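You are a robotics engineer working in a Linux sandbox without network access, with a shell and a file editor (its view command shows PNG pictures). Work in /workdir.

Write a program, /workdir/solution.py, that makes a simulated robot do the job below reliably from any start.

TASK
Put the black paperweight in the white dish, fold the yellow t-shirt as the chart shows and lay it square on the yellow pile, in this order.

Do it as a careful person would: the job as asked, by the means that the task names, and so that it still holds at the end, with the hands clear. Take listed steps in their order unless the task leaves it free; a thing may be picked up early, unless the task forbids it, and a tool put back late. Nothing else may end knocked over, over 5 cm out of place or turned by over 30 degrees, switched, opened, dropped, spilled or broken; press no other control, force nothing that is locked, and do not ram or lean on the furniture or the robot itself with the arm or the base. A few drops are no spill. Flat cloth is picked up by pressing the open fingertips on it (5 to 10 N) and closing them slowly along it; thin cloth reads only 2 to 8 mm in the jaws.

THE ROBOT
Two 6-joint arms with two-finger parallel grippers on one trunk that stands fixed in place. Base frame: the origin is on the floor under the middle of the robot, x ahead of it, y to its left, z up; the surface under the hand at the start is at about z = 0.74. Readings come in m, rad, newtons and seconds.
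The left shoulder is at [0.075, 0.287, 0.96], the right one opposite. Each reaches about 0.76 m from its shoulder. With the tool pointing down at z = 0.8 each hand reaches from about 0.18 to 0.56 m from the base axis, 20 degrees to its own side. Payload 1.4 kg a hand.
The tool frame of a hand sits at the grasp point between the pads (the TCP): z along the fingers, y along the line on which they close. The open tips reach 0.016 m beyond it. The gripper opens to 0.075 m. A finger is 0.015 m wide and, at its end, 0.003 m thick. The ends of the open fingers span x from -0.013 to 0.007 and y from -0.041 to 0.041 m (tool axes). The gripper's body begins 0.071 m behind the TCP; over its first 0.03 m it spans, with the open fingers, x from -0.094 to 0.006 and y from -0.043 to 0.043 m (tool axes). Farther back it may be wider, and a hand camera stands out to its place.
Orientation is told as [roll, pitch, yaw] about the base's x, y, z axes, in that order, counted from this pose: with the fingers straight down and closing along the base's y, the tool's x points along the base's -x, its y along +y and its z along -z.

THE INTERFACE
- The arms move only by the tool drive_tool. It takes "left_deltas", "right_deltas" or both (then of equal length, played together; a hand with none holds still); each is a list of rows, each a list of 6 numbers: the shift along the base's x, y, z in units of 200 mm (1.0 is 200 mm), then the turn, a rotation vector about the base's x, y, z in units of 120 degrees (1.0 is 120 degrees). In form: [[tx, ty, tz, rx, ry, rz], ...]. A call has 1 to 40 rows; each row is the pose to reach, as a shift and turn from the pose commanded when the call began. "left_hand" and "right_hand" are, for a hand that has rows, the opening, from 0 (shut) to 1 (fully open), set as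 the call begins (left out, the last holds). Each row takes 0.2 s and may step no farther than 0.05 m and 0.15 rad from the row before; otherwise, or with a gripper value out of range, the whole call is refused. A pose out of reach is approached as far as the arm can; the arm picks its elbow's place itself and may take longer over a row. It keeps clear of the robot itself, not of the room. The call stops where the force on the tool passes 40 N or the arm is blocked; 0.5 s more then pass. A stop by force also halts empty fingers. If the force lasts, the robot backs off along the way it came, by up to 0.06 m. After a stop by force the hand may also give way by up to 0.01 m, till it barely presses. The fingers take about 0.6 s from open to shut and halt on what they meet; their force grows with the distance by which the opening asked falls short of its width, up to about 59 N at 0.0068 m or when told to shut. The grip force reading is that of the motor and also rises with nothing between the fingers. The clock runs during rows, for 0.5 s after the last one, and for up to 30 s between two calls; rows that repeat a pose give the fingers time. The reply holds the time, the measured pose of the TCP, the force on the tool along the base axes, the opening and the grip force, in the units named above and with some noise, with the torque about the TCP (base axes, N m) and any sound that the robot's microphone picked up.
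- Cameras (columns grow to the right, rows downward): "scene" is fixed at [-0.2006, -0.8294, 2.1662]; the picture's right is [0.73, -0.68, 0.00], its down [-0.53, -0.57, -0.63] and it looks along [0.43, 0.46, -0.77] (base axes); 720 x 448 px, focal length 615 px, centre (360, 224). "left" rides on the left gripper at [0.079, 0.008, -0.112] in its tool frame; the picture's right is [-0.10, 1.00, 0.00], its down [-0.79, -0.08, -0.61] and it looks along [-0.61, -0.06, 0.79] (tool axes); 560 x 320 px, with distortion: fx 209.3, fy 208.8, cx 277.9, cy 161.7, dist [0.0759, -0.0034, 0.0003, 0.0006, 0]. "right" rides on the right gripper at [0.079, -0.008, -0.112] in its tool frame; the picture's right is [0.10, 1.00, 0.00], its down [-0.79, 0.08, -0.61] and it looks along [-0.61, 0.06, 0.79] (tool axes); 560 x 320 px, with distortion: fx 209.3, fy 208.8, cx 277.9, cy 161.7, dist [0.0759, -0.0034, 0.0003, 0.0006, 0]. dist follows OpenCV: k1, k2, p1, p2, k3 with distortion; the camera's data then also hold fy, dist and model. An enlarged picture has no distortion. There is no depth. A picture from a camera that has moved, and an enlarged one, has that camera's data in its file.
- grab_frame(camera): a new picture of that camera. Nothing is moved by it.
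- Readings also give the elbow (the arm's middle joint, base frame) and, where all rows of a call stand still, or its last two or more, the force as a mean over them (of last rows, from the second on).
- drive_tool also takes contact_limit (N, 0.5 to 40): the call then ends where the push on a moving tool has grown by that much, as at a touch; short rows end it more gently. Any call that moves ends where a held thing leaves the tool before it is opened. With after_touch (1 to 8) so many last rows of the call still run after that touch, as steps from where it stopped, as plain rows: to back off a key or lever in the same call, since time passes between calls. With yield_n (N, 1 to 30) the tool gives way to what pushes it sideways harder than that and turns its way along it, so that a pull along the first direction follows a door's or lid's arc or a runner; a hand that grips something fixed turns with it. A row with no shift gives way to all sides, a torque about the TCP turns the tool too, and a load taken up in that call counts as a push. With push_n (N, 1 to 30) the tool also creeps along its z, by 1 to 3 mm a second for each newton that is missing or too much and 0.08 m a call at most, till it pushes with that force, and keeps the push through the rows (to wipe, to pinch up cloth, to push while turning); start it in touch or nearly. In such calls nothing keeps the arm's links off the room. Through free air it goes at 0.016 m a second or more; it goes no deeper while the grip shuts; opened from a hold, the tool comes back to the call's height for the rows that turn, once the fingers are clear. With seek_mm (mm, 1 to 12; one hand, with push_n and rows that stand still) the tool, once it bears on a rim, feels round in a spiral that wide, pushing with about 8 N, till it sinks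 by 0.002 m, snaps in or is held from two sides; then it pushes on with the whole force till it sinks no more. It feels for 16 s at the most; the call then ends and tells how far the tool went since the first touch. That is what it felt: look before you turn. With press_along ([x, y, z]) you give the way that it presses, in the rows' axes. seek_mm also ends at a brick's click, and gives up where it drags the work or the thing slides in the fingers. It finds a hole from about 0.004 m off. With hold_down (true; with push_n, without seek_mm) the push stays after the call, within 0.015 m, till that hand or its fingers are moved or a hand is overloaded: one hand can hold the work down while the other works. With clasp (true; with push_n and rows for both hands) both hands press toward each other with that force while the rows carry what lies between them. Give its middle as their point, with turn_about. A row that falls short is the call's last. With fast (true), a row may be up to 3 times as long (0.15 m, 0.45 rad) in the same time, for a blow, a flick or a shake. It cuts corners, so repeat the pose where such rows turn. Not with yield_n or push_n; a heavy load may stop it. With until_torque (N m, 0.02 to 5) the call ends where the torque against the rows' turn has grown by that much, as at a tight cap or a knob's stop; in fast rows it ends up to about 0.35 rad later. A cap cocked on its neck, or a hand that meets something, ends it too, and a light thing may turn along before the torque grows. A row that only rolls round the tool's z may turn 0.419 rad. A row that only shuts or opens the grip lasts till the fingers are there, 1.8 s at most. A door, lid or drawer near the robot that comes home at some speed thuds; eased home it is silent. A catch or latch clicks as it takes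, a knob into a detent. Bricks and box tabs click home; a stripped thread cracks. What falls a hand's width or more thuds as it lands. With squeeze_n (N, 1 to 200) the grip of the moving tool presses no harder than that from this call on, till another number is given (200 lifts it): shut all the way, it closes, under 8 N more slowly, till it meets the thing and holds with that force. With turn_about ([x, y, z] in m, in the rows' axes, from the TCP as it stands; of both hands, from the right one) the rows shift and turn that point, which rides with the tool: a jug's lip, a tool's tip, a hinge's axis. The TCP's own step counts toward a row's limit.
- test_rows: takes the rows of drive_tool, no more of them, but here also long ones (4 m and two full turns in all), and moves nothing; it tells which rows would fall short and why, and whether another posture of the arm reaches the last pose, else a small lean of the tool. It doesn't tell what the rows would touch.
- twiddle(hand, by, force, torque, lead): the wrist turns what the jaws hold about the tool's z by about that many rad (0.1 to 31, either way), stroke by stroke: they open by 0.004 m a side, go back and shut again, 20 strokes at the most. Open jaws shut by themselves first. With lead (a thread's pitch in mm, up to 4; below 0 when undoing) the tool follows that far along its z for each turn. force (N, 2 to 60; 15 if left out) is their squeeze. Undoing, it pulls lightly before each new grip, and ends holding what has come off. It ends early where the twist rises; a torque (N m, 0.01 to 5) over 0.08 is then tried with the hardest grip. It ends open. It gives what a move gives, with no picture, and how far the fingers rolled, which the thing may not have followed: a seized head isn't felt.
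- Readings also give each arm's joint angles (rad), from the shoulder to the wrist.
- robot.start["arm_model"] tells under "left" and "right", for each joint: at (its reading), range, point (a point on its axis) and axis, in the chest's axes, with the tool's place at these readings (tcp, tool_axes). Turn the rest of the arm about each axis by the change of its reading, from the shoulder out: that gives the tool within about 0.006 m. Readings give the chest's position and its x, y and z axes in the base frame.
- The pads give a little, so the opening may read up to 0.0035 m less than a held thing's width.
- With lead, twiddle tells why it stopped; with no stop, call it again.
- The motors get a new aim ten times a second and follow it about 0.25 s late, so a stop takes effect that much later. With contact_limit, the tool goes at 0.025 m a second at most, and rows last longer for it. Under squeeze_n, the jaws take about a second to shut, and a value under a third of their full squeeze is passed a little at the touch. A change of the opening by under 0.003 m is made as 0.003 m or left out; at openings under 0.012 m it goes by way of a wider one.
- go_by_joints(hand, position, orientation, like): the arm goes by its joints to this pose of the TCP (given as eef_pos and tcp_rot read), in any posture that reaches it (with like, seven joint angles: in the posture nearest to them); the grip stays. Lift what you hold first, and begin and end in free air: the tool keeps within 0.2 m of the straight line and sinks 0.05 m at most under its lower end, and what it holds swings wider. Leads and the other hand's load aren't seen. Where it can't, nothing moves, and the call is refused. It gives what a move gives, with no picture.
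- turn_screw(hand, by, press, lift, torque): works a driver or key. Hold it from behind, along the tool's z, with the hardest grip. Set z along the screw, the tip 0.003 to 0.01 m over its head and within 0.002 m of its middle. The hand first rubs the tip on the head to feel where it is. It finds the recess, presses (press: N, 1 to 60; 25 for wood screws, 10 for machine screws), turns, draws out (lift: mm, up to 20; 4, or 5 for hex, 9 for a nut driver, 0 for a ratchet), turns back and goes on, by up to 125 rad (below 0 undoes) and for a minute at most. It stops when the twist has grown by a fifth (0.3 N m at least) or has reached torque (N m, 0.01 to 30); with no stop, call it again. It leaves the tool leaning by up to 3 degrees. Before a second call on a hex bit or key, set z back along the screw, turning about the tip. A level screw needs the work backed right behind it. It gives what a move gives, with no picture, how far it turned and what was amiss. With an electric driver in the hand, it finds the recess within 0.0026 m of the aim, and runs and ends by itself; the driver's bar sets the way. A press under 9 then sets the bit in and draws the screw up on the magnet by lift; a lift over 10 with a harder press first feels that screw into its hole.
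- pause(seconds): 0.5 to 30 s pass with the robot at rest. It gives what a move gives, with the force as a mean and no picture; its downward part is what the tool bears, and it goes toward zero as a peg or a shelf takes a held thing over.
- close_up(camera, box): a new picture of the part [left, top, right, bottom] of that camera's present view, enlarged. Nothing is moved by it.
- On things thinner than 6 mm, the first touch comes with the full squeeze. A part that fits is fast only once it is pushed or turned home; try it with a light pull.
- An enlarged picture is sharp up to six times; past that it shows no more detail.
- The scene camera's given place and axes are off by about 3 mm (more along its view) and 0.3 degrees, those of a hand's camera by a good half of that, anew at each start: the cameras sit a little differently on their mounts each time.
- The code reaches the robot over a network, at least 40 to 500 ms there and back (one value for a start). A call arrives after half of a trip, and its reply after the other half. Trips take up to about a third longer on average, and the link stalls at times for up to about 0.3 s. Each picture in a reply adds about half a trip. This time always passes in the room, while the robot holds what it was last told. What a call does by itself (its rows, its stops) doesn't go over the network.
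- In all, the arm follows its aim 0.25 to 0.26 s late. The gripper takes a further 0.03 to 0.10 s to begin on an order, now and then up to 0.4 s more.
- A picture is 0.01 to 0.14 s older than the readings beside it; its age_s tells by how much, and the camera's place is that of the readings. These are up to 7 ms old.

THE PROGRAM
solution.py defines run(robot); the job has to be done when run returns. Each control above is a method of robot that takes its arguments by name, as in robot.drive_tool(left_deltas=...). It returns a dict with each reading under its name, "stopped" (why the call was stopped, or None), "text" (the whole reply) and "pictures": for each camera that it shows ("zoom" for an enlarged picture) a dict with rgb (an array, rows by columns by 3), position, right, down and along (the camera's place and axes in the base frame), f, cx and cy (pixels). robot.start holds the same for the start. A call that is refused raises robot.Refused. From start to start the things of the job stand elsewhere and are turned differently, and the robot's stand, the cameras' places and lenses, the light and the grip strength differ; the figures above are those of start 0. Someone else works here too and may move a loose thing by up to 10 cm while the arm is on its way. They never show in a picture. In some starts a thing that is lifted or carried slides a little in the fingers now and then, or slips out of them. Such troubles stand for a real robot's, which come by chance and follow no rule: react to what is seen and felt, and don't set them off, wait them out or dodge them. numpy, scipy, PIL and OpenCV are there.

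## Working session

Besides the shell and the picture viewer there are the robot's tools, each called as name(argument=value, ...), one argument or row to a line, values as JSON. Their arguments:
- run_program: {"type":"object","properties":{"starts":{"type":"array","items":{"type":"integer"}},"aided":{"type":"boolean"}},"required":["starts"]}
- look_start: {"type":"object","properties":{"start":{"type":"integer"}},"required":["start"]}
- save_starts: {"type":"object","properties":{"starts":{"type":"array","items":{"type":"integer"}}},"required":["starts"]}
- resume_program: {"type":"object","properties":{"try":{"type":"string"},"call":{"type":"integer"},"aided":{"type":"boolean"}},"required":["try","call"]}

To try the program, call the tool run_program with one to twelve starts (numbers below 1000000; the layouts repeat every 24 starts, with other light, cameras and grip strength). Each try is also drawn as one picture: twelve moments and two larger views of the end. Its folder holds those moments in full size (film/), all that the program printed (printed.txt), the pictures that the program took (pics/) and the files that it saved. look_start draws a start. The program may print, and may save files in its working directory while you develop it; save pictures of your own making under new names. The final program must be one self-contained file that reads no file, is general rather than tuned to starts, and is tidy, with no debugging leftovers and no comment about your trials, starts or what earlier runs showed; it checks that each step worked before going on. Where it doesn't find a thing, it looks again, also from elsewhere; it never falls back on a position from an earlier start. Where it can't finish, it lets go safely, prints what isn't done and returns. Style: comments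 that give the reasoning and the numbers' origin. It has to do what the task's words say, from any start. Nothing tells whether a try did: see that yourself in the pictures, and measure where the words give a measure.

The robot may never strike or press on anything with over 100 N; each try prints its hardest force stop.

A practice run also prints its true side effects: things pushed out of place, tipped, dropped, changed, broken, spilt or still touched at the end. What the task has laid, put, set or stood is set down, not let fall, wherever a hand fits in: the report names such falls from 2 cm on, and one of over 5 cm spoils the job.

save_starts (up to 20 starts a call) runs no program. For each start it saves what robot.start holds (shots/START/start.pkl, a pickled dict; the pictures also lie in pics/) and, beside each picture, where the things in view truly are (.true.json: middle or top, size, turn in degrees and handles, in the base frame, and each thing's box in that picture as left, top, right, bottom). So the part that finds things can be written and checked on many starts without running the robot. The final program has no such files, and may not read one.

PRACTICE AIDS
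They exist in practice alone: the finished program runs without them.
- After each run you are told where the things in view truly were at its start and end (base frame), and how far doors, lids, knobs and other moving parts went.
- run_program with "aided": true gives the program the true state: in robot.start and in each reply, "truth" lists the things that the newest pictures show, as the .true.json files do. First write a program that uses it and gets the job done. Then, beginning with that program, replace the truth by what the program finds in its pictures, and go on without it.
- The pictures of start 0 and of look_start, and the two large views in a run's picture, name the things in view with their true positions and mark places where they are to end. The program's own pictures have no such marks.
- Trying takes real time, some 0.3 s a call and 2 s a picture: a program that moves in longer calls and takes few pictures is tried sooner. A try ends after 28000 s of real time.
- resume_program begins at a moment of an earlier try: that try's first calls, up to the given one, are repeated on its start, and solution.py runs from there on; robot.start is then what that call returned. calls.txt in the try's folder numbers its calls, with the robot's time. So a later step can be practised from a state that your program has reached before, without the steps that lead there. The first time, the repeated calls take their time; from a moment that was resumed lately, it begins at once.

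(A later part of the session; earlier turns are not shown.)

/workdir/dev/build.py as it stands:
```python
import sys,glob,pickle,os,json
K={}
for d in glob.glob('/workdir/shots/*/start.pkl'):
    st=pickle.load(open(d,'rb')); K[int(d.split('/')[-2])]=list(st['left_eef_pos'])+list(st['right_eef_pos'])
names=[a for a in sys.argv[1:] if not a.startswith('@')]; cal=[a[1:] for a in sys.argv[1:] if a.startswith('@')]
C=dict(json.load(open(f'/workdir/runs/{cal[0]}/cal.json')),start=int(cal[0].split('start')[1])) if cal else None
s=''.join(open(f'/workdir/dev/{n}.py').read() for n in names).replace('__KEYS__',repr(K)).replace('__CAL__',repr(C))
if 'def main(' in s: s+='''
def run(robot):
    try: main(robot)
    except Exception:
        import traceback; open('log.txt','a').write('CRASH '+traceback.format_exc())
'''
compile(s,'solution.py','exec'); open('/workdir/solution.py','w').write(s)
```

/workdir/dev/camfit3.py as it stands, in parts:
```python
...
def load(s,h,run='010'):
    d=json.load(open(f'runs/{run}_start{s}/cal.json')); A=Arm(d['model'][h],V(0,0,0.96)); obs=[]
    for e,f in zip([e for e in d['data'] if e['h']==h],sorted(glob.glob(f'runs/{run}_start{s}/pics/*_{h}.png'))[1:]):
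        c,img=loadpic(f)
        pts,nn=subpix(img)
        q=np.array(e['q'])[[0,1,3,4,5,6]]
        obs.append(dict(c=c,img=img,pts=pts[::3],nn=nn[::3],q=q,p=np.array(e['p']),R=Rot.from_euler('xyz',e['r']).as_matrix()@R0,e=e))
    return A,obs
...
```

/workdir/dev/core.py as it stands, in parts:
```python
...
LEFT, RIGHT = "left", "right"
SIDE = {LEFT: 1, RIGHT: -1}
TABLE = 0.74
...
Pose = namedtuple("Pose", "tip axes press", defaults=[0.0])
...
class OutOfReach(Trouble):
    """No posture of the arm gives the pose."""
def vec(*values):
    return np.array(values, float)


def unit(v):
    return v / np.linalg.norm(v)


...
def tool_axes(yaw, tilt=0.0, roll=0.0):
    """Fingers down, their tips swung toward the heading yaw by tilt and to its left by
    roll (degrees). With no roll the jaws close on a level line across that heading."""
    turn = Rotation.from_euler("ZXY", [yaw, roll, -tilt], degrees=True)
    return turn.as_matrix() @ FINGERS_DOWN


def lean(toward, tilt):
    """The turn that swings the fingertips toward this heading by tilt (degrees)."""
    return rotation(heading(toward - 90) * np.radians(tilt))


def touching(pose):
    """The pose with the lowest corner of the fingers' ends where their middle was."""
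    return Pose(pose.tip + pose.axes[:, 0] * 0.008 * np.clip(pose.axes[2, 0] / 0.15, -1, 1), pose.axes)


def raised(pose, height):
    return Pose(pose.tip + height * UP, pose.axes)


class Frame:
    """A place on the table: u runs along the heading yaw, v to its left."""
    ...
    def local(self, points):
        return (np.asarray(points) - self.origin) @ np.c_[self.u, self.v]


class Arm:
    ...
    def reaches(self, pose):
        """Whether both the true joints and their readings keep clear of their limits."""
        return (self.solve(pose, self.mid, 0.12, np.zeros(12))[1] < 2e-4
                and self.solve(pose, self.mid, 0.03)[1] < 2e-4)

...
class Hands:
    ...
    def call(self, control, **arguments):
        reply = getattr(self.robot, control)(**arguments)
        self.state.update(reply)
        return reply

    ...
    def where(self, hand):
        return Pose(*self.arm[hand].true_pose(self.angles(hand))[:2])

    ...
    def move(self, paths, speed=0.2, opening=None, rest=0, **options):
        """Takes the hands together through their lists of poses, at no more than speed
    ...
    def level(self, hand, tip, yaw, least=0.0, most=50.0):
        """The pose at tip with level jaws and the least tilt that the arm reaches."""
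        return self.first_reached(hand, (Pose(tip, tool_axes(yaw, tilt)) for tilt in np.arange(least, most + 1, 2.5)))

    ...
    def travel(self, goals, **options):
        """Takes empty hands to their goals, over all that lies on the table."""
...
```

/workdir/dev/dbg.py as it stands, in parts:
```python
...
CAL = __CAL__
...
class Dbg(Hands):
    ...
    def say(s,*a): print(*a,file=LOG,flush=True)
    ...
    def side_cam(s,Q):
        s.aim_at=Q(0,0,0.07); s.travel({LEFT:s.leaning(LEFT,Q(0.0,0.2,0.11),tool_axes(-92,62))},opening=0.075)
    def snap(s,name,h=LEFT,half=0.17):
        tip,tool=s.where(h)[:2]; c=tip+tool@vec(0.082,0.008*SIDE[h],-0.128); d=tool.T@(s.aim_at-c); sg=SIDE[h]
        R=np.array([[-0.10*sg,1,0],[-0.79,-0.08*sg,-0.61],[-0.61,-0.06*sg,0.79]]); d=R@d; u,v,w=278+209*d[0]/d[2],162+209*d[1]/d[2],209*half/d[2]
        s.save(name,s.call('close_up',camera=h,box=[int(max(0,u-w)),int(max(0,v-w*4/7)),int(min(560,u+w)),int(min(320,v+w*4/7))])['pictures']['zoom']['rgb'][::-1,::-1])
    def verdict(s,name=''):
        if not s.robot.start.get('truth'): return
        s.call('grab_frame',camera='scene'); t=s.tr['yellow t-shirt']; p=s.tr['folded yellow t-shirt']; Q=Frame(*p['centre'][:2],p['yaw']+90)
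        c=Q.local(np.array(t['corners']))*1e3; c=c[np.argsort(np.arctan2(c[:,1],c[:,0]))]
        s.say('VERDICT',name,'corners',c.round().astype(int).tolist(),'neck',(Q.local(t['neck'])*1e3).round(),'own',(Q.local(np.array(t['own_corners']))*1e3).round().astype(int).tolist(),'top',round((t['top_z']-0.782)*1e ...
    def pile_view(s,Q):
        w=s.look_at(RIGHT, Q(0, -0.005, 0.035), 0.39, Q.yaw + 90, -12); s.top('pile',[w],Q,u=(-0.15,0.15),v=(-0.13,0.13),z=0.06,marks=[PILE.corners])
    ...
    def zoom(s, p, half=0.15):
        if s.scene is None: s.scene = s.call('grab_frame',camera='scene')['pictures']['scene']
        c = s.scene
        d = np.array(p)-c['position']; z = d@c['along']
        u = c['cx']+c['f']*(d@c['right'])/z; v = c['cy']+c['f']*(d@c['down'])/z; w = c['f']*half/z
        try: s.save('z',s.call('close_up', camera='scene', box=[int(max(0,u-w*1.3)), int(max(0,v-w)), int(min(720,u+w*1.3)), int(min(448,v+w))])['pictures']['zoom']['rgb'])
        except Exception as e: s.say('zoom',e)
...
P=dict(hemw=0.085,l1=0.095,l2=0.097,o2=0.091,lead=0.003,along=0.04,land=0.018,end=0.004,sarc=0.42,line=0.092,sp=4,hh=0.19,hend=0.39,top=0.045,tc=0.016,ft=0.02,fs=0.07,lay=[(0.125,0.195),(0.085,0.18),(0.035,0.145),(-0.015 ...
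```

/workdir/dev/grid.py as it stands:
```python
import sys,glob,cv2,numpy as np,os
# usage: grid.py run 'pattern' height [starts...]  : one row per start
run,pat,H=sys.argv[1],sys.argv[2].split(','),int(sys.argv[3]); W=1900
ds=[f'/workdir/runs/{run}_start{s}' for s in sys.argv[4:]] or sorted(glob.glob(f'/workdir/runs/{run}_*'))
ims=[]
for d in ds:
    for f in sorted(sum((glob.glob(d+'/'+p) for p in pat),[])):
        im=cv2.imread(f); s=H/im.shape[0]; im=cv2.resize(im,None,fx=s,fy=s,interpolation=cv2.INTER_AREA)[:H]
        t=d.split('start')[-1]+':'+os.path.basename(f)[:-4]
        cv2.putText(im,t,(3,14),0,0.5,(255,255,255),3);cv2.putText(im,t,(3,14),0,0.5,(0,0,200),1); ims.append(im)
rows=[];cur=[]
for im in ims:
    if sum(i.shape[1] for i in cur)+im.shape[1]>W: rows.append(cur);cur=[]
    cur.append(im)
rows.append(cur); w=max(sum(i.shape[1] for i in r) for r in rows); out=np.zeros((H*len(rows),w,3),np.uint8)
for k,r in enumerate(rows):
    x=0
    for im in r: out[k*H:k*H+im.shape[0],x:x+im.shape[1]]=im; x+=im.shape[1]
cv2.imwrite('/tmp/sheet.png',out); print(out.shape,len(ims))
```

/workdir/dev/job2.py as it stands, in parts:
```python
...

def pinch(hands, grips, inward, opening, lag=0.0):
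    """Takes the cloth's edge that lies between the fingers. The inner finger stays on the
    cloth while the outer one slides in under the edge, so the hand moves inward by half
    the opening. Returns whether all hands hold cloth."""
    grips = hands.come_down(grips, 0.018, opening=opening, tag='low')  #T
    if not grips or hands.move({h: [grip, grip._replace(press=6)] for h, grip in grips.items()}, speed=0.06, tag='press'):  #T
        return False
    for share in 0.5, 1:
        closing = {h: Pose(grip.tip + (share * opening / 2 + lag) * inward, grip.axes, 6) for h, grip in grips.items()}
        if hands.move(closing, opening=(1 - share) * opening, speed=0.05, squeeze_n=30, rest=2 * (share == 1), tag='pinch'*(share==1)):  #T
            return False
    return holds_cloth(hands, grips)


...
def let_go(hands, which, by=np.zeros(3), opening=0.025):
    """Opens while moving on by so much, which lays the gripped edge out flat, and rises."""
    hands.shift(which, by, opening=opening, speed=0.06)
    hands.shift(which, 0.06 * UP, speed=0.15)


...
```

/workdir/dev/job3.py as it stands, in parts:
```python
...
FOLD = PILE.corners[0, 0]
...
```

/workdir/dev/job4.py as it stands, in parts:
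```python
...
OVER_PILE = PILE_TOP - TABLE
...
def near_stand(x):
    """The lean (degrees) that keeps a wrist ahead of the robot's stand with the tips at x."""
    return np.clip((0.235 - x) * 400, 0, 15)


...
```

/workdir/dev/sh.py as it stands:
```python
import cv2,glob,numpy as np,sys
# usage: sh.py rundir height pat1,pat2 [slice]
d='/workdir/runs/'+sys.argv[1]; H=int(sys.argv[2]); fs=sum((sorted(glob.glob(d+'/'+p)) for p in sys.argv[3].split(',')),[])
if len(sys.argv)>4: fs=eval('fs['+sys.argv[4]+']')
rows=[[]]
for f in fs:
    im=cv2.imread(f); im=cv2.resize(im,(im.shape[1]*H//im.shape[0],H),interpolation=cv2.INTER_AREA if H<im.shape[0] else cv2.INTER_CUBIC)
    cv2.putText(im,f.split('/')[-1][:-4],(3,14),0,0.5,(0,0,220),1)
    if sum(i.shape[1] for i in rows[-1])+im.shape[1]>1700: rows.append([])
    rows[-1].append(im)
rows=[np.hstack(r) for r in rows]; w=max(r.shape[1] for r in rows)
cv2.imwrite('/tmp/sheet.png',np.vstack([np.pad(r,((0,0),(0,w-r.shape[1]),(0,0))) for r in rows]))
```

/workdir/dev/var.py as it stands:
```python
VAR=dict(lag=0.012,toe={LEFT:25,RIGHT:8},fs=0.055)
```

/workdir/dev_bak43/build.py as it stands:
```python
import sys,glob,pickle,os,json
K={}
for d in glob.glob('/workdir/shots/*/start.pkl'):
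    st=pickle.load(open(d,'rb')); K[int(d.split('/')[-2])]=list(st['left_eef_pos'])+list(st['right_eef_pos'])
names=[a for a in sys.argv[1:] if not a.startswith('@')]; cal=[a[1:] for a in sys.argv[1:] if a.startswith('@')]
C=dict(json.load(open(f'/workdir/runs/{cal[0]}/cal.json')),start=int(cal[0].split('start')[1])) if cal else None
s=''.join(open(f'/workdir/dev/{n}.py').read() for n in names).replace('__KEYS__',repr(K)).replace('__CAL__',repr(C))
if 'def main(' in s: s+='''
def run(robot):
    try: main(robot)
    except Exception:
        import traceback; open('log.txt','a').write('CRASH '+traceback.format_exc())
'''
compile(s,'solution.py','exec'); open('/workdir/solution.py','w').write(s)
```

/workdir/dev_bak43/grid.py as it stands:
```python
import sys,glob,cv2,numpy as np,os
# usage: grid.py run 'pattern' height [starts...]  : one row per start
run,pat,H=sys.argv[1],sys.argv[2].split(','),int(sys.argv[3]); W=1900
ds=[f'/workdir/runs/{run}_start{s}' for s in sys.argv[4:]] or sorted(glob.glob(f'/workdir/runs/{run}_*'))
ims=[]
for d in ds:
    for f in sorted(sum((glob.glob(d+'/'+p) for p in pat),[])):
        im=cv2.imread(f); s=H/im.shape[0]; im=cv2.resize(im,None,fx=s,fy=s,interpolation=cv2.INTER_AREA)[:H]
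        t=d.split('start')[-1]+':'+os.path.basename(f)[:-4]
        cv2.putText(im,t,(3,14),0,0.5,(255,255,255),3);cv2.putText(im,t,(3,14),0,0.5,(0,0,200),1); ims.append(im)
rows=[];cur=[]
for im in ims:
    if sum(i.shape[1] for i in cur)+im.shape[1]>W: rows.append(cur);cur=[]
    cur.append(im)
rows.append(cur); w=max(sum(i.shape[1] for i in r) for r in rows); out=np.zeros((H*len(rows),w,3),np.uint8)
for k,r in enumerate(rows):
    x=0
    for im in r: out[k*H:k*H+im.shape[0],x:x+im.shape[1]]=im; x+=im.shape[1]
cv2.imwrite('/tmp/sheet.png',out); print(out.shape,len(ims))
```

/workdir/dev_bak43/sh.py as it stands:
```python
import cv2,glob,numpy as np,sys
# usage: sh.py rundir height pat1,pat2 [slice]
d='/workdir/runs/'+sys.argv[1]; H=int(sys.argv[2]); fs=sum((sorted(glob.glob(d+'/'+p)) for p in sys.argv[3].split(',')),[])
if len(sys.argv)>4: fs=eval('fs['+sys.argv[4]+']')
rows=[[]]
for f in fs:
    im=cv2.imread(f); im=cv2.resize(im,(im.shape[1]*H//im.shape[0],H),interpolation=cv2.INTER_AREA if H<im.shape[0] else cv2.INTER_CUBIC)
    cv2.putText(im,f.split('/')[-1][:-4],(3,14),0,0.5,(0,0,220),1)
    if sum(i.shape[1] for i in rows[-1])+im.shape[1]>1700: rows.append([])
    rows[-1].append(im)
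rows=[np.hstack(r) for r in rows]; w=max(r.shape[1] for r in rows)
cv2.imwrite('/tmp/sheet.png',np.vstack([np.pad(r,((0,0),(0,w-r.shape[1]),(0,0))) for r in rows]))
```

View /tmp/sheet.png

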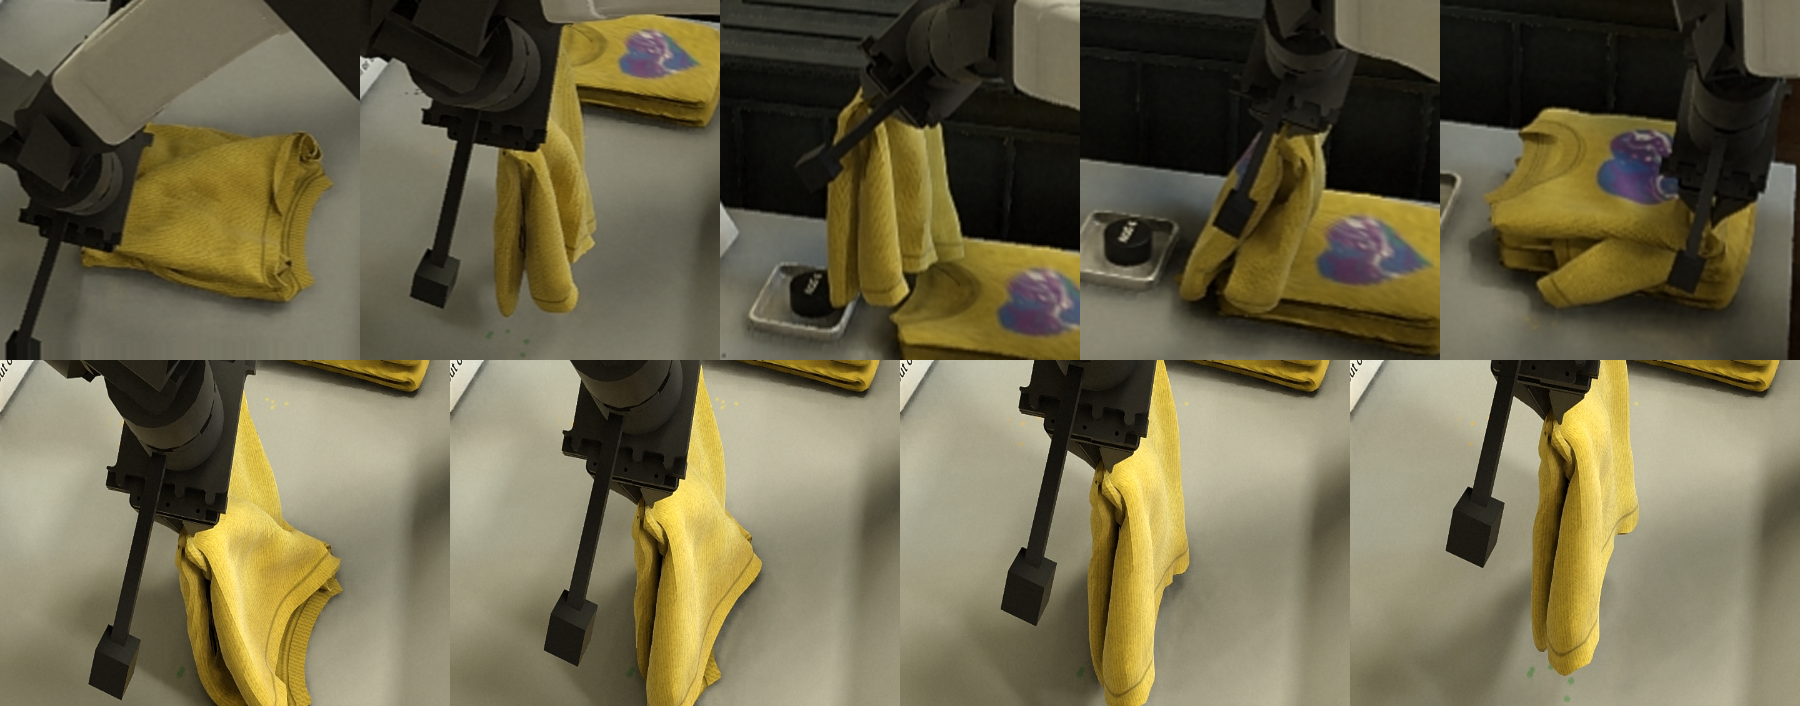

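```bash
cd /workdir; for d in runs/044_start{1,3,4,9,10,11,24} runs/045_start9 runs/046_start9 runs/047_start9; do echo "== $d"; grep -E " (press|pinch) " $d/log.txt | tail -2 | sed 's/t=[0-9]* w=[0-9]* //; s/  */ /g; s/\[ /[/g' | cut -c1-170; done
```

```text
== runs/044_start1
[126] press l [0.484 0.117 0.748] e=[-2 3 1] 1d F=[1 0 8] o=44.9 | r [0.485 -0.011 0.748] e=[-1 0 2] 0d F=[1 1 11] o=44.9
[128] pinch l [0.475 0.116 0.751] e=[12 2 3] 2d F=[3 1 6] o=5.9 | r [0.473 -0.005 0.75 ] e=[10 6 4] 2d F=[3 2 7] o=6.6
== runs/044_start3
[122] press l [0.495 0.099 0.752] e=[0 1 4] 1d F=[-1 0 9] o=44.8 | r [0.49 -0.028 0.75 ] e=[0 -2 4] 0d F=[-1 0 9] o=44.7
[124] pinch l [0.485 0.097 0.754] e=[13 -2 6] 3d F=[3 0 7] o=6.1 | r [0.481 -0.022 0.751] e=[13 3 6] 3d F=[4 1 5] o=3.7
== runs/044_start4
[122] press l [0.485 0.126 0.752] e=[-1 0 4] 0d F=[1 0 9] o=46.2 | r [0.495 0. 0.751] e=[-2 -1 6] 0d F=[1 1 9] o=45.0
[124] pinch l [0.477 0.124 0.753] e=[13 -1 5] 3d F=[3 0 6] o=5.9 | r [0.487 0.003 0.753] e=[13 4 7] 3d F=[4 2 7] o=6.2
== runs/044_start9
[120] press l [0.492 0.116 0.75 ] e=[-4 2 3] 1d F=[0 0 10] o=44.5 | r [0.496 -0.012 0.747] e=[-1 0 2] 0d F=[0 0 8] o=44.9
[122] pinch l [0.484 0.112 0.752] e=[11 -2 5] 3d F=[4 0 5] o=5.8 | r [0.484 -0.007 0.749] e=[10 5 3] 2d F=[3 2 6] o=4.1
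== runs/044_start10
[130] press l [0.495 0.109 0.753] e=[0 3 5] 1d F=[-2 3 11] o=45.1 | r [0.495 -0.017 0.748] e=[-3 1 3] 1d F=[1 1 9] o=45.1
[132] pinch l [0.486 0.108 0.754] e=[13 1 7] 3d F=[2 0 8] o=5.9 | r [0.486 -0.014 0.751] e=[11 4 5] 3d F=[3 1 6] o=5.9
== runs/044_start11
[124] press l [0.491 0.119 0.751] e=[-1 3 3] 1d F=[-1 1 10] o=44.8 | r [0.492 -0.007 0.748] e=[-2 0 3] 0d F=[0 0 9] o=44.5
[126] pinch l [0.48 0.119 0.752] e=[11 2 5] 2d F=[4 0 5] o=6.1 | r [0.483 -0.003 0.75 ] e=[12 4 4] 2d F=[4 2 7] o=6.1
== runs/044_start24
[120] press l [0.474 0.132 0.749] e=[-2 1 1] 1d F=[1 1 9] o=44.9 | r [0.487 0.005 0.75 ] e=[-1 -1 4] 0d F=[-1 -1 9] o=44.9
[122] pinch l [0.461 0.13 0.75 ] e=[8 1 3] 2d F=[3 0 5] o=6.8 | r [0.477 0.009 0.751] e=[11 4 5] 3d F=[4 2 6] o=5.8
== runs/045_start9
[4] press l [0.492 0.116 0.751] e=[-3 2 3] 0d F=[-1 1 10] o=44.5 | r [0.494 -0.012 0.747] e=[-2 0 2] 1d F=[-1 0 8] o=44.9
[6] pinch l [0.484 0.112 0.752] e=[12 -3 5] 3d F=[3 -1 6] o=5.8 | r [0.483 -0.007 0.748] e=[9 5 3] 2d F=[2 1 6] o=4.9
== runs/046_start9
[5] press l [0.492 0.116 0.751] e=[-2 2 3] 0d F=[-1 0 10] o=44.4 | r [0.495 -0.011 0.747] e=[-2 1 2] 0d F=[0 0 8] o=44.9
[7] pinch l [0.476 0.112 0.752] e=[16 -2 5] 4d F=[3 0 6] o=5.6 | r [0.476 -0.007 0.749] e=[13 5 3] 3d F=[2 1 5] o=4.8
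== runs/047_start9
[5] press l [0.493 0.1 0.75 ] e=[-5 0 2] 1d F=[0 0 9] o=44.5 | r [0.497 0.003 0.748] e=[1 -1 3] 0d F=[-1 -1 8] o=44.9
[7] pinch l [0.475 0.097 0.753] e=[12 -3 5] 3d F=[2 0 6] o=6.8 | r [0.477 0.009 0.749] e=[15 5 4] 3d F=[2 1 5] o=4.1
```

```bash
cd /workdir; cp -r dev dev_bak47; cat > dev/e30.py <<'E'

def own(b,F,tag):
    b.call('grab_frame',camera='scene'); t=b.tr['yellow t-shirt']; o=np.array(t['own_corners'][:2]+[t['neck']])
    c=(b.where(LEFT).tip+b.where(RIGHT).tip)/2; L=np.c_[F.local(o)-F.local(c),o[:,2]-TABLE]; k=(F.local(np.array(t['corners']))-F.local(c))[:,1]
    b.say('OWN',tag,round((c[2]-TABLE)*1e3),(L*1e3).round().astype(int).tolist(),'v',round(k.max()*1e3),round(k.min()*1e3))
def fposes(hands, frame, u, height, spread, pull, grip, lead):
    lead = lead * unit(vec(*pull))
    tips = {hand: frame(u + side * lead[0], spread[hand], height + side * lead[1]) for hand, side in SIDE.items()}
    for more in np.arange(-near_stand(tips[LEFT][0]), 76, 2.5):
        poses = {hand: Pose(tips[hand], lean(frame.yaw, more) @ tool_axes(frame.yaw + yaw, tilt)) for hand, (yaw, tilt) in zip(SIDE,grip)}
        if all(hands.arm[hand].reaches(pose) for hand, pose in poses.items()):
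            return poses
    raise OutOfReach("the pile is out of reach")
def main(robot):
    P.update(VAR); G0,G1,G2=(np.array(P[k],float) for k in ('G0','G1','G2'))
    b=Dbg(robot); F=Frame(*CAL['spun']); Q=Frame(*CAL['pile'])
    opening = P['top']; E = Frame(*F(FOLD, 0)[:2], (F.yaw % 360) - 180)
    grips = {hand: touching(b.level(hand, E(-P['tc'], SIDE[hand] * P['fs'], 0.003), E.yaw + yaw, tilt)) for hand, (yaw, tilt) in zip(SIDE,G0)}
    b.travel({hand: raised(grip, 0.08) for hand, grip in grips.items()}, opening=opening); own(b,E,'before')
    pinch(b, grips, -E.u, opening, P['lag'], P.get('press',6)); own(b,E,'pinched')
    spread={hand: E.local(b.where(hand).tip)[1] + side * P.get('taut2', 0.004) for hand, side in SIDE.items()}
    def go(F,way,neck,speed=0.12):
        poses=[fposes(b,F,u,h,spread,(u-neck,h),g,P['lead']) for u,h,g in way]
        b.move({k:[p[k] for p in poses] for k in SIDE},speed=speed,rest=1); own(b,F,'')
    Gl=np.array(P.get('Gl',G0),float)
    go(E,[(-0.05,0.06,Gl),(-0.09,0.15,Gl),(-0.1,0.26,Gl)],-0.1); b.zoom(E(-0.1,0,0.15))
    go(E,[(-0.1,0.26,G1)],-0.1)
    go(Q,[(0.125,OVER_PILE+0.215,G1)],0.125,0.15); b.zoom(Q(0.1,0,0.15))
    lay=[(u,OVER_PILE+h,G2+t*(G1-G2)) for (u,h),t in zip(P['lay'],(1,1,1,0.7,0.3,0))]
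    go(Q,lay[:3],0.125,0.1); go(Q,lay[3:],0.125,0.1)
    let_go(b, SIDE, -P['ft'] * Q.u, 0.04); b.verdict('laid'); b.side_cam(Q); b.pile_view(Q); b.snap('laid',half=0.15)
E
python3 - <<'E'
s=open('/workdir/dev/job2.py').read()
s=s.replace("def pinch(hands, grips, inward, opening, lag=0.0):","def pinch(hands, grips, inward, opening, lag=0.0, press=6):").replace("grip._replace(press=6)] for","grip._replace(press=press)] for").replace("* inward, grip.axes, 6)","* inward, grip.axes, press)")
open('/workdir/dev/job2.py','w').write(s)
E
echo "VAR=dict(lag=0.012,lead=0,G0=[(-90,26),(90,26)],G1=[(-90,36),(72,26)],G2=[(-90,35),(72,22)])" > dev/var.py
python3 dev/build.py core see dbg job1 job2 job3 job4 var e30 @044_start9
```

```text
(no output)
```

resume_program(
  try="044_start9",
  call=116,
  aided=true,
)

```text
start 9: the program ran to its end; ended at 237 s after 30 calls; force stops 0; side effects: none; picture: runs/048_start9/film.png
truly, at the start (base frame, m): black paperweight middle [0.338, -0.316, 0.794], turned -94.0 degrees; tee dish top [0.555, -0.308, 0.744], turned -91.0 degrees; yellow t-shirt middle [0.476, 0.14, 0.742], its own corners (two of the hem, then the upper outer ends) [[0.245, -0.027, 0.742], [0.245, 0.306, 0.742], [0.591, 0.392, 0.743], [0.591, -0.113, 0.743]], the middle of its top edge [0.679, 0.14, 0.742], 100% lying open; folded yellow t-shirt middle [0.355, -0.321, 0.771], turned -93.0 degrees; folded yellow t-shirt middle [0.354, -0.32, 0.75], turned -95.0 degrees; white dish middle [0.555, -0.308, 0.748], turned -91.0 degrees
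truly, at the end (base frame, m): black paperweight middle [0.549, -0.311, 0.756], turned -93.0 degrees; tee dish top [0.555, -0.308, 0.744], turned -91.0 degrees; yellow t-shirt middle [0.345, -0.318, 0.795], its own corners (two of the hem, then the upper outer ends) [[0.44, -0.232, 0.792], [0.435, -0.381, 0.797], [0.4, -0.276, 0.787], [0.379, -0.363, 0.798]], the middle of its top edge [0.46, -0.352, 0.783], 29% lying open; folded yellow t-shirt middle [0.355, -0.321, 0.771], turned -93.0 degrees; folded yellow t-shirt middle [0.354, -0.32, 0.75], turned -95.0 degrees; white dish middle [0.555, -0.308, 0.748], turned -91.0 degrees; folding chart middle [0.773, -0.216, 0.873], turned -95.0 degrees
```

```bash
cd /workdir; cut -c1-180 runs/048_start9/log.txt | sed 's/, /,/g'; python3 dev/sh.py 048_start9 330 '*_z.png,*_pile.png,*_laid.png'
```

```text
OWN before 87 [[-180,55,24],[-171,-66,31],[-189,2,2]] v 83 -82
[3] low    t=209 w=17 l [0.488 0.114 0.774] e=[-4 -1  0] 1d F=[-1  0  2] o=44.5 | r [ 0.489 -0.012  0.775] e=[-3 -1  1] 1d F=[1 0 0] o=45.1
[5] press  t=211 w=52 l [0.492 0.114 0.749] e=[-3 -1  3] 1d F=[ 1 -1  9] o=44.5 | r [ 0.491 -0.01   0.746] e=[-4 -1  0] 1d F=[-1 -1  7] o=45.1
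[7] pinch  t=214 w=102 l [0.475 0.112 0.751] e=[15 -3  4] 3d F=[3 0 6] o=6.5 | r [ 0.471 -0.009  0.747] e=[12  1  1] 2d F=[4 1 4] o=5.3
OWN pinched 9 [[-154,70,24],[-156,-56,35],[-171,6,2]] v 92 -84
OWN  258 [[-37,89,94],[-47,-39,69],[-3,-9,57]] v 121 -84
OWN  258 [[-33,79,94],[-37,-35,67],[12,-10,55]] v 112 -78
OWN  249 [[2,70,69],[-5,-44,52],[35,-15,55]] v 115 -90
OWN  184 [[74,74,29],[72,-49,46],[88,-26,7]] v 93 -95
OWN  72 [[161,93,52],[163,-55,58],[187,-27,43]] v 88 -105
VERDICT laid corners [[-99,-73],[94,-105],[112,65],[-100,88]] neck [106. -25.] own [[80,93],[83,-56],[43,47],[26,-41]] top 39
```

View /tmp/sheet.png

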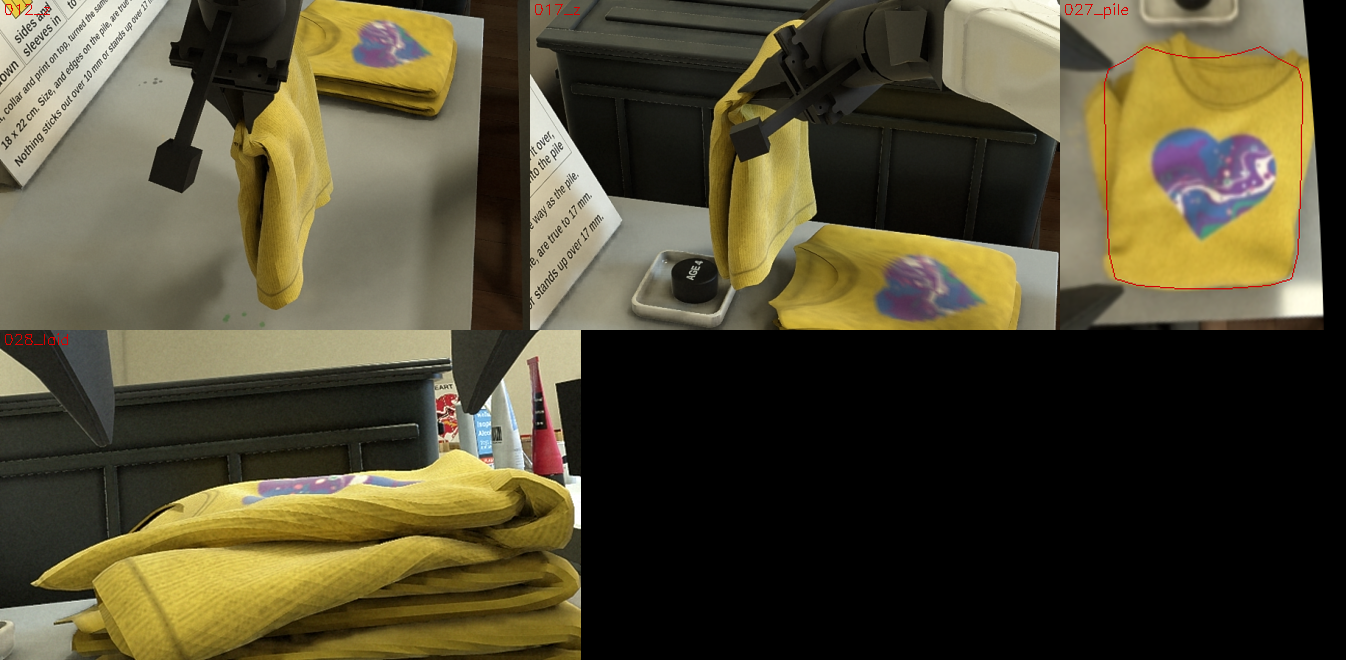

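```bash
cd /workdir; for s in 1 3 4 9 10 11 24; do echo "== $s"; awk '/MARK strip/,/MARK spun/' runs/044_start$s/log.txt | grep -E "hem (left|right)|pinch|neck \[|package" | grep -v TS | sed 's/t=[0-9]* w=[0-9]* //; s/\.\([] ]\)/\1/g; s/  */ /g; s/\[ /[/g; s/F=\[[^]]*\]//g' | cut -c1-150; python3 -c "
import json;c=json.load(open('runs/044_start$s/cal.json'));print('  strip',[round(x,3) for x in c['strip']],'shirt',[round(x,3) for x in c['shirt']])"; done; python3 dev/grid.py 044 '*_b.png,*_pk.png,*_pile.png' 300 4 24 10
```

```text
== 1
 hem left 0.001
 hem right 0.001
[97] pinch l [0.26 0.199 0.742] e=[-10 3 -2] 2d  o=3.0 | r [0.263 0.059 0.745] e=[-7 -3 0] 1d  o=2.3
 neck [0.576 0.146 0.74 ] 1.0
 neck [0.578 0.146 0.74 ] 1.0
 package [86 87 89 88 88] [90 86 85 87 88] fold [-2 -1 -4] 0.93 1.4
 package [87 88 86 87 90] [86 86 89 90 89] fold [-3 1 -0] 0.96 179.2
  strip [0.235, 0.128, 1.221] shirt [0.191, 0.139, 0.577]
== 3
 hem left 0.004
 hem right -0.005
[93] pinch l [0.277 0.228 0.747] e=[-2 3 2] 1d  o=4.3 | r [0.252 0.087 0.745] e=[-6 -4 0] 1d  o=3.2
 neck [0.575 0.148 0.74 ] 1.0
 neck [0.575 0.148 0.74 ] 1.0
 package [87 87 88 88 99] [88 81 79 76 76] fold [-3 -1 -7] 0.64 -6.7
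 package [83 81 81 86 96] [87 87 88 89 87] fold [-2 -2 -7] 0.75 176.2
  strip [0.234, 0.158, -2.538] shirt [0.207, 0.174, -1.036]
== 4
 hem left -0.001
 hem right -0.0
[93] pinch l [0.268 0.15 0.746] e=[-7 3 1] 2d  o=3.4 | r [0.267 0.008 0.744] e=[-5 -3 -1] 1d  o=4.3
 neck [0.582 0.074 0.74 ] 1.0
 neck [0.582 0.074 0.74 ] 1.0
 package [87 87 89 89 88] [99 95 92 92 91] fold [-9 -1 -0] 0.87 0.1
 package [94 94 94 92 92] [86 86 89 91 90] fold [-4 2 0] 0.88 184.3
  strip [0.242, 0.079, -0.355] shirt [0.215, 0.083, 0.928]
== 9
 hem left 0.004
 hem right -0.005
[91] pinch l [0.281 0.195 0.746] e=[-6 2 2] 2d  o=4.4 | r [0.273 0.055 0.744] e=[-8 -3 0] 1d  o=2.7
 neck [0.574 0.149 0.74 ] 1.0
 neck [0.575 0.15 0.74 ] 1.0
 package [86 87 88 89 90] [87 84 81 79 77] fold [-0 1 -8] 0.69 0.5
 package [81 81 82 81 84] [86 87 88 88 86] fold [0 -2 -10] 0.69 180.1
  strip [0.249, 0.124, 2.487] shirt [0.244, 0.142, -0.2]
== 10
 hem left 0.011
 hem right 0.003
[97] pinch l [0.321 0.158 0.747] e=[-5 -1 3] 1d  o=3.8 | r [0.315 0.022 0.748] e=[-4 -3 3] 1d  o=4.2
 neck [0.574 0.103 0.74 ] 1.0
 neck [0.575 0.102 0.74 ] 1.0
 package [86 87 89 89 89] [136 135 135 136 136] fold [-5 -0 -2] 0.5 0.9
 package [103 102 102 102 102] [87 86 88 90 90] fold [-2 3 1] 0.68 194.5
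 package [102 101 101 102 101] [87 87 89 89 90] fold [-1 4 2] 0.69 178.3
  strip [0.281, 0.089, 2.601] shirt [0.213, 0.088, 2.18]
== 11
 hem left 0.001
 hem right -0.002
[95] pinch l [0.278 0.203 0.746] e=[-4 1 1] 1d  o=3.5 | r [0.273 0.067 0.746] e=[-4 -2 1] 1d  o=3.8
 neck [0.58 0.148 0.74 ] 1.0
 neck [0.58 0.147 0.74 ] 1.0
 package [86 87 89 88 88] [90 85 85 84 84] fold [-3 -1 -2] 0.92 3.6
 package [89 87 87 86 86] [85 87 89 88 88] fold [-0 3 1] 0.94 180.1
  strip [0.245, 0.134, 1.87] shirt [0.192, 0.145, 0.373]
== 24
 hem left 0.003
 hem right 0.001
[91] pinch l [0.305 0.2 0.743] e=[-9 3 -2] 2d  o=3.4 | r [0.303 0.058 0.746] e=[-5 0 1] 1d  o=3.7
 neck [0.577 0.138 0.74 ] 1.0
 neck [0.578 0.139 0.74 ] 1.0
 package [87 88 87 88 87] [107 98 91 88 88] fold [-12 -2 -0] 0.76 -0.8
 package [105 104 98 91 87] [85 85 89 90 91] fold [-4 1 -1] 0.81 185.1
  strip [0.275, 0.128, -0.121] shirt [0.267, 0.122, 3.19]
(600, 1750, 3) 14
```

View /tmp/sheet.png

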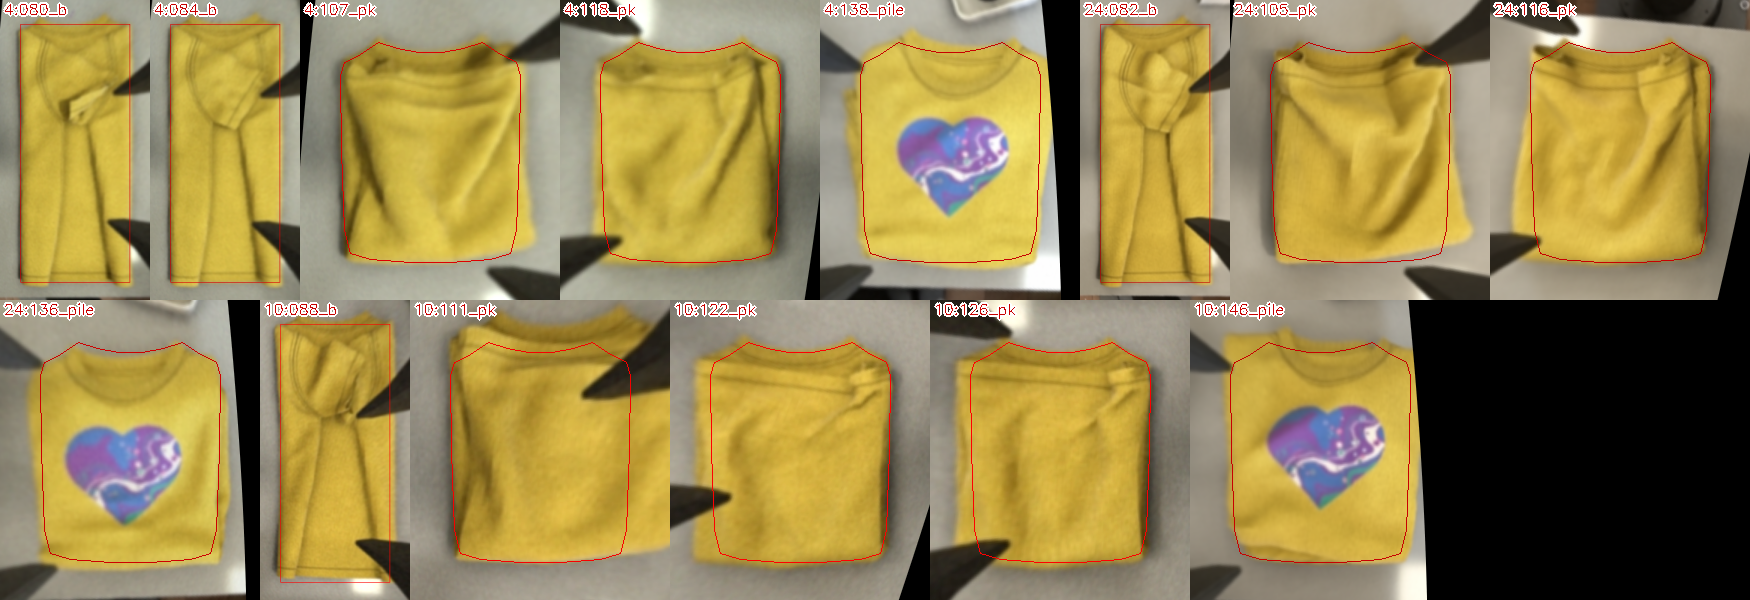

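```bash
cd /workdir; for s in 1 2 3 4 9 10 11 24; do echo "== $s"; awk '/MARK shirt/,/MARK strip/' runs/044_start$s/log.txt | grep -E "watch|right edge|strip \[|pinch|along" | sed 's/t=[0-9]* w=[0-9]* //; s/\.\([] ]\)/\1/g; s/  */ /g; s/\[ /[/g; s/F=\[[^]]*\]//g; s/nan/-/g' | awk '/watch/{sub(/\] \[[^]]*\]$/,"]");w=$0;if(!f){f=1;print};next}{if(w)print w;w="";f=0;print}' | cut -c1-110; done
```

```text
== 1
 along 0.04 tilt 28.0
[46] pinch l [0.521 -0.09 0.747] e=[-3 -4 2] 1d  o=3.3
 watch right [132 123 114 105 98 87 85 82] [170 169 168 167 -]
 watch right [80 82 82 80 78 77 82 89] [165 165 165 165 -]
 right edge [85 82 82 81 81 82 85 88] 0.92
 along 0.04 tilt 0.0
[71] pinch l [0.508 0.362 0.739] e=[-8 6 -2] 2d  o=3.3
 watch right [111 105 100 97 - - 100 100] [75 78 77 75 74]
 watch right [92 87 89 88 - - 98 98] [75 78 77 76 74]
 strip [85 86 87 87 88 89 93 92] [85 - 82 82 82 83 83 85] [170 - 169 168 170 172 176 178] 1.0 0.004
 strip [76 78 78 78 78 78 80 80] [93 - 93 93 94 95 95 98] [169 - 171 171 173 173 175 178] 1.0 -0.0
== 2
 along 0.04 tilt 23.0
[48] pinch l [0.495 -0.076 0.748] e=[-4 -3 4] 1d  o=3.2
 watch right [132 123 117 108 102 91 90 88] [169 167 166 164 -]
 watch right [85 85 84 83 84 82 88 94] [170 169 168 167 -]
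 right edge [94 94 93 92 90 88 90 92] 0.69
 along 0.04 tilt 0.0
[73] pinch l [0.503 0.375 0.742] e=[-7 8 1] 2d  o=3.6
 watch right [118 111 108 101 - - - 97] [85 87 87 87 85]
 watch right [85 83 84 84 - - - 94] [84 87 88 89 87]
 strip [78 80 82 84 85 84 83 84] [93 - 94 94 94 94 - 99] [171 - 176 178 179 178 - 183] 1.0 0.0
 strip [82 84 86 86 87 86 85 85] [87 - 91 92 92 92 - 97] [169 - 177 178 179 178 - 182] 1.0 0.008
== 3
 along 0.04 tilt 25.0
[46] pinch l [0.532 -0.065 0.748] e=[-3 -8 4] 2d  o=2.3
 watch right [- - 111 109 99 96 93 91] [165 163 161 161 -]
 watch right [- - - - - - 87 88] [167 165 164 164 -]
 right edge [97 94 91 90 87 83 81 79] 0.94
 along 0.04 tilt 0.0
[69] pinch l [0.534 0.384 0.742] e=[-5 8 1] 2d  o=3.5
 watch right [119 110 106 100 - - - 95] [88 89 88 85 -]
 watch right [97 85 82 81 - - 87 90] [86 89 89 87 -]
 strip [86 85 84 82 81 79 80 80] [96 - 94 95 96 93 - 89] [182 - 178 177 176 172 - 169] 1.0 0.009
 strip [88 87 86 85 83 82 82 81] [93 - 92 93 93 90 - 88] [180 - 179 177 176 172 - 169] 1.0 -0.001
== 4
 along 0.04 tilt 8.0
[46] pinch r [0.542 -0.135 0.743] e=[-3 -2 1] 1d  o=3.1
 watch left [116 107 97 92 - - 96 -] [160 160 159 159 158]
 watch left [98 91 81 80 - - 89 -] [159 159 159 159 160]
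 right edge [87 81 80 80 81 83 85 91] 0.93
 along 0.04 tilt 0.0
[71] pinch l [0.532 0.308 0.742] e=[-8 6 1] 2d  o=3.4
 watch right [96 97 97 96 - - 94 93] [76 76 77 78 79]
 watch right [96 97 97 96 - - 94 93] [76 76 77 78 79]
 strip [98 97 97 95 94 92 92 93] [85 82 86 88 89 90 90 93] [183 179 183 183 184 182 182 186] 1.0 0.006
 strip [86 87 88 88 88 88 87 88] [97 - 95 97 98 98 97 99] [183 - 184 185 186 185 183 186] 1.0 0.007
== 9
 along 0.04 tilt 35.0
[46] pinch l [0.567 -0.094 0.746] e=[-4 -7 1] 1d  o=3.2
 watch right [111 109 104 100 99 91 91 90] [165 164 163 161 -]
 watch right [91 91 90 88 87 85 88 92] [163 162 161 160 -]
 right edge [98 94 93 91 87 84 84 83] 0.94
 along 0.04 tilt 8.0
[69] pinch l [0.574 0.358 0.741] e=[-7 6 -1] 2d  o=3.6
 watch right [117 110 104 99 - - - 98] [91 90 88 83 77]
 watch right [84 83 86 86 - - - 96] [91 91 88 84 78]
 strip [77 80 83 86 90 91 93 97] [98 - 91 90 86 82 79 75] [175 - 174 176 176 173 173 172] 1.0 0.003
== 10
 along 0.04 tilt 7.0
[46] pinch r [0.548 -0.125 0.742] e=[-6 -7 0] 2d  o=3.5
 watch left [119 109 102 96 - - 91 -] [163 163 162 162 161]
 watch left [119 111 94 85 - - 80 -] [157 160 163 167 170]
 right edge [106 98 94 94 94 95 97 99] 0.86
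 along 0.04 tilt 2.0
[72] pinch l [0.54 0.337 0.743] e=[-3 5 2] 1d  o=3.2
 watch right [118 111 105 99 - - 96 96] [91 91 91 92 92]
 watch right [- 112 98 89 - - 83 84] [85 88 92 96 99]
 strip [- 101 95 89 85 81 77 77] [- - 100 102 107 110 - 119] [- - 195 192 191 191 - 196] 1.0 0.036
== 11
 along 0.04 tilt 28.0
[46] pinch l [0.521 -0.084 0.748] e=[-3 -5 3] 2d  o=3.2
 watch right [129 123 116 109 101 93 89 87] [167 166 164 164 -]
 watch right [84 85 83 81 80 79 82 86] [169 168 167 167 -]
 right edge [88 85 87 86 85 85 84 82] 0.89
 along 0.04 tilt 0.0
[71] pinch l [0.512 0.366 0.742] e=[-6 8 1] 2d  o=2.6
 watch right [116 109 105 100 - - 94 93] [82 83 82 80 79]
 watch right [89 82 85 84 - - 92 92] [81 82 81 80 79]
 strip [85 85 86 86 87 87 90 92] [88 85 86 85 84 84 84 83] [172 170 172 171 170 172 174 176] 1.0 0.005
 strip [78 79 80 79 79 79 79 80] [94 - 94 94 94 94 93 94] [172 - 174 173 173 173 173 175] 1.0 0.009
== 24
 along 0.06 tilt 40.0
[46] pinch l [0.593 -0.08 0.75 ] e=[0 -5 4] 1d  o=3.1
 watch right [113 109 107 101 97 94 93 91] [168 168 166 166 -]
 watch right [83 85 85 85 86 87 93 98] [166 165 164 163 -]
 right edge [88 85 87 88 88 87 90 93] 0.93
 along 0.04 tilt 10.0
[69] pinch l [0.58 0.362 0.742] e=[-7 6 0] 2d  o=3.1
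 watch right [126 118 108 105 - - 95 94] [81 81 81 81 81]
 watch right [101 91 87 89 - - 87 86] [80 82 84 85 85]
 strip [98 96 94 92 90 88 85 82] [87 87 92 95 97 97 98 100] [186 183 186 186 186 185 183 182] 1.0 0.008
```

```bash
cd /workdir; for s in 10 4; do awk '/MARK shirt/,/MARK strip/' runs/044_start$s/log.txt | grep -E "watch|more|over" | sed 's/t=[0-9]* w=[0-9]* //; s/\.\([] ]\)/\1/g; s/  */ /g; s/\[ /[/g; s/nan/-/g' | cut -c1-110; done; python3 dev/grid.py 044 '*_w.png,*_a.png' 350 10 4
```

```text
[47] over r [0.536 0.117 0.759] e=[-1 -6 -1] 1d F=[-5 -4 1] o=3.5
 watch left [119 109 102 96 - - 91 -] [163 163 162 162 161] [115 105 98]
[50] more r [0.546 0.124 0.76 ] e=[-5 0 -1] 1d F=[-1 -1 2] o=3.5
 watch left [116 103 93 87 - - 85 -] [162 163 163 164 164] [111 99 90]
[52] more r [0.557 0.125 0.759] e=[-4 1 -2] 1d F=[0 2 0] o=3.5
 watch left [116 107 95 86 - - 82 -] [160 162 164 166 168] [109 102 92]
[54] more r [0.57 0.125 0.761] e=[-1 1 0] 0d F=[2 1 1] o=3.5
 watch left [119 111 94 85 - - 80 -] [157 160 163 167 170] [109 104 91]
[56] more r [0.579 0.125 0.76 ] e=[-4 0 -1] 1d F=[-2 -1 3] o=3.5
[73] over l [0.57 0.1 0.768] e=[-1 2 5] 1d F=[-4 2 1] o=3.2
 watch right [118 111 105 99 - - 96 96] [91 91 91 92 92] [119 111 105]
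[76] more l [0.585 0.099 0.768] e=[0 -1 5] 1d F=[-4 1 1] o=3.2
 watch right [115 105 95 90 - - 90 89] [90 90 92 95 96] [114 105 96]
[78] more l [0.597 0.099 0.77 ] e=[0 -2 6] 1d F=[-1 0 0] o=3.2
 watch right [117 109 96 87 - - 86 87] [88 89 92 96 98] [113 107 96]
[80] more l [0.611 0.1 0.771] e=[1 -3 7] 1d F=[-2 0 0] o=3.2
 watch right [- 112 98 89 - - 83 84] [85 88 92 96 99] [- 109 99]
[82] more l [0.626 0.102 0.773] e=[2 -2 9] 1d F=[-2 0 2] o=3.2
[47] over r [0.539 0.107 0.764] e=[0 -4 3] 1d F=[-4 -3 2] o=3.1
 watch left [116 107 97 92 - - 96 -] [160 160 159 159 158] [110 100 89]
[50] more r [0.548 0.111 0.769] e=[-1 -1 7] 0d F=[0 -1 1] o=3.1
 watch left [114 103 91 88 - - 92 -] [159 159 159 159 158] [106 96 84]
[52] more r [0.555 0.112 0.765] e=[-3 1 4] 1d F=[-3 -2 1] o=3.1
 watch left [110 101 92 90 - - 90 -] [158 159 159 159 159] [101 93 85]
[54] more r [0.559 0.111 0.763] e=[-4 -1 1] 1d F=[-3 -1 0] o=3.1
 watch left [98 91 81 80 - - 89 -] [159 159 159 159 160] [89 83 74]
[72] over l [0.546 0.062 0.763] e=[1 1 1] 1d F=[-6 2 0] o=3.1
 watch right [96 97 97 96 - - 94 93] [76 76 77 78 79] [81 82 83]
(700, 1750, 3) 15
```

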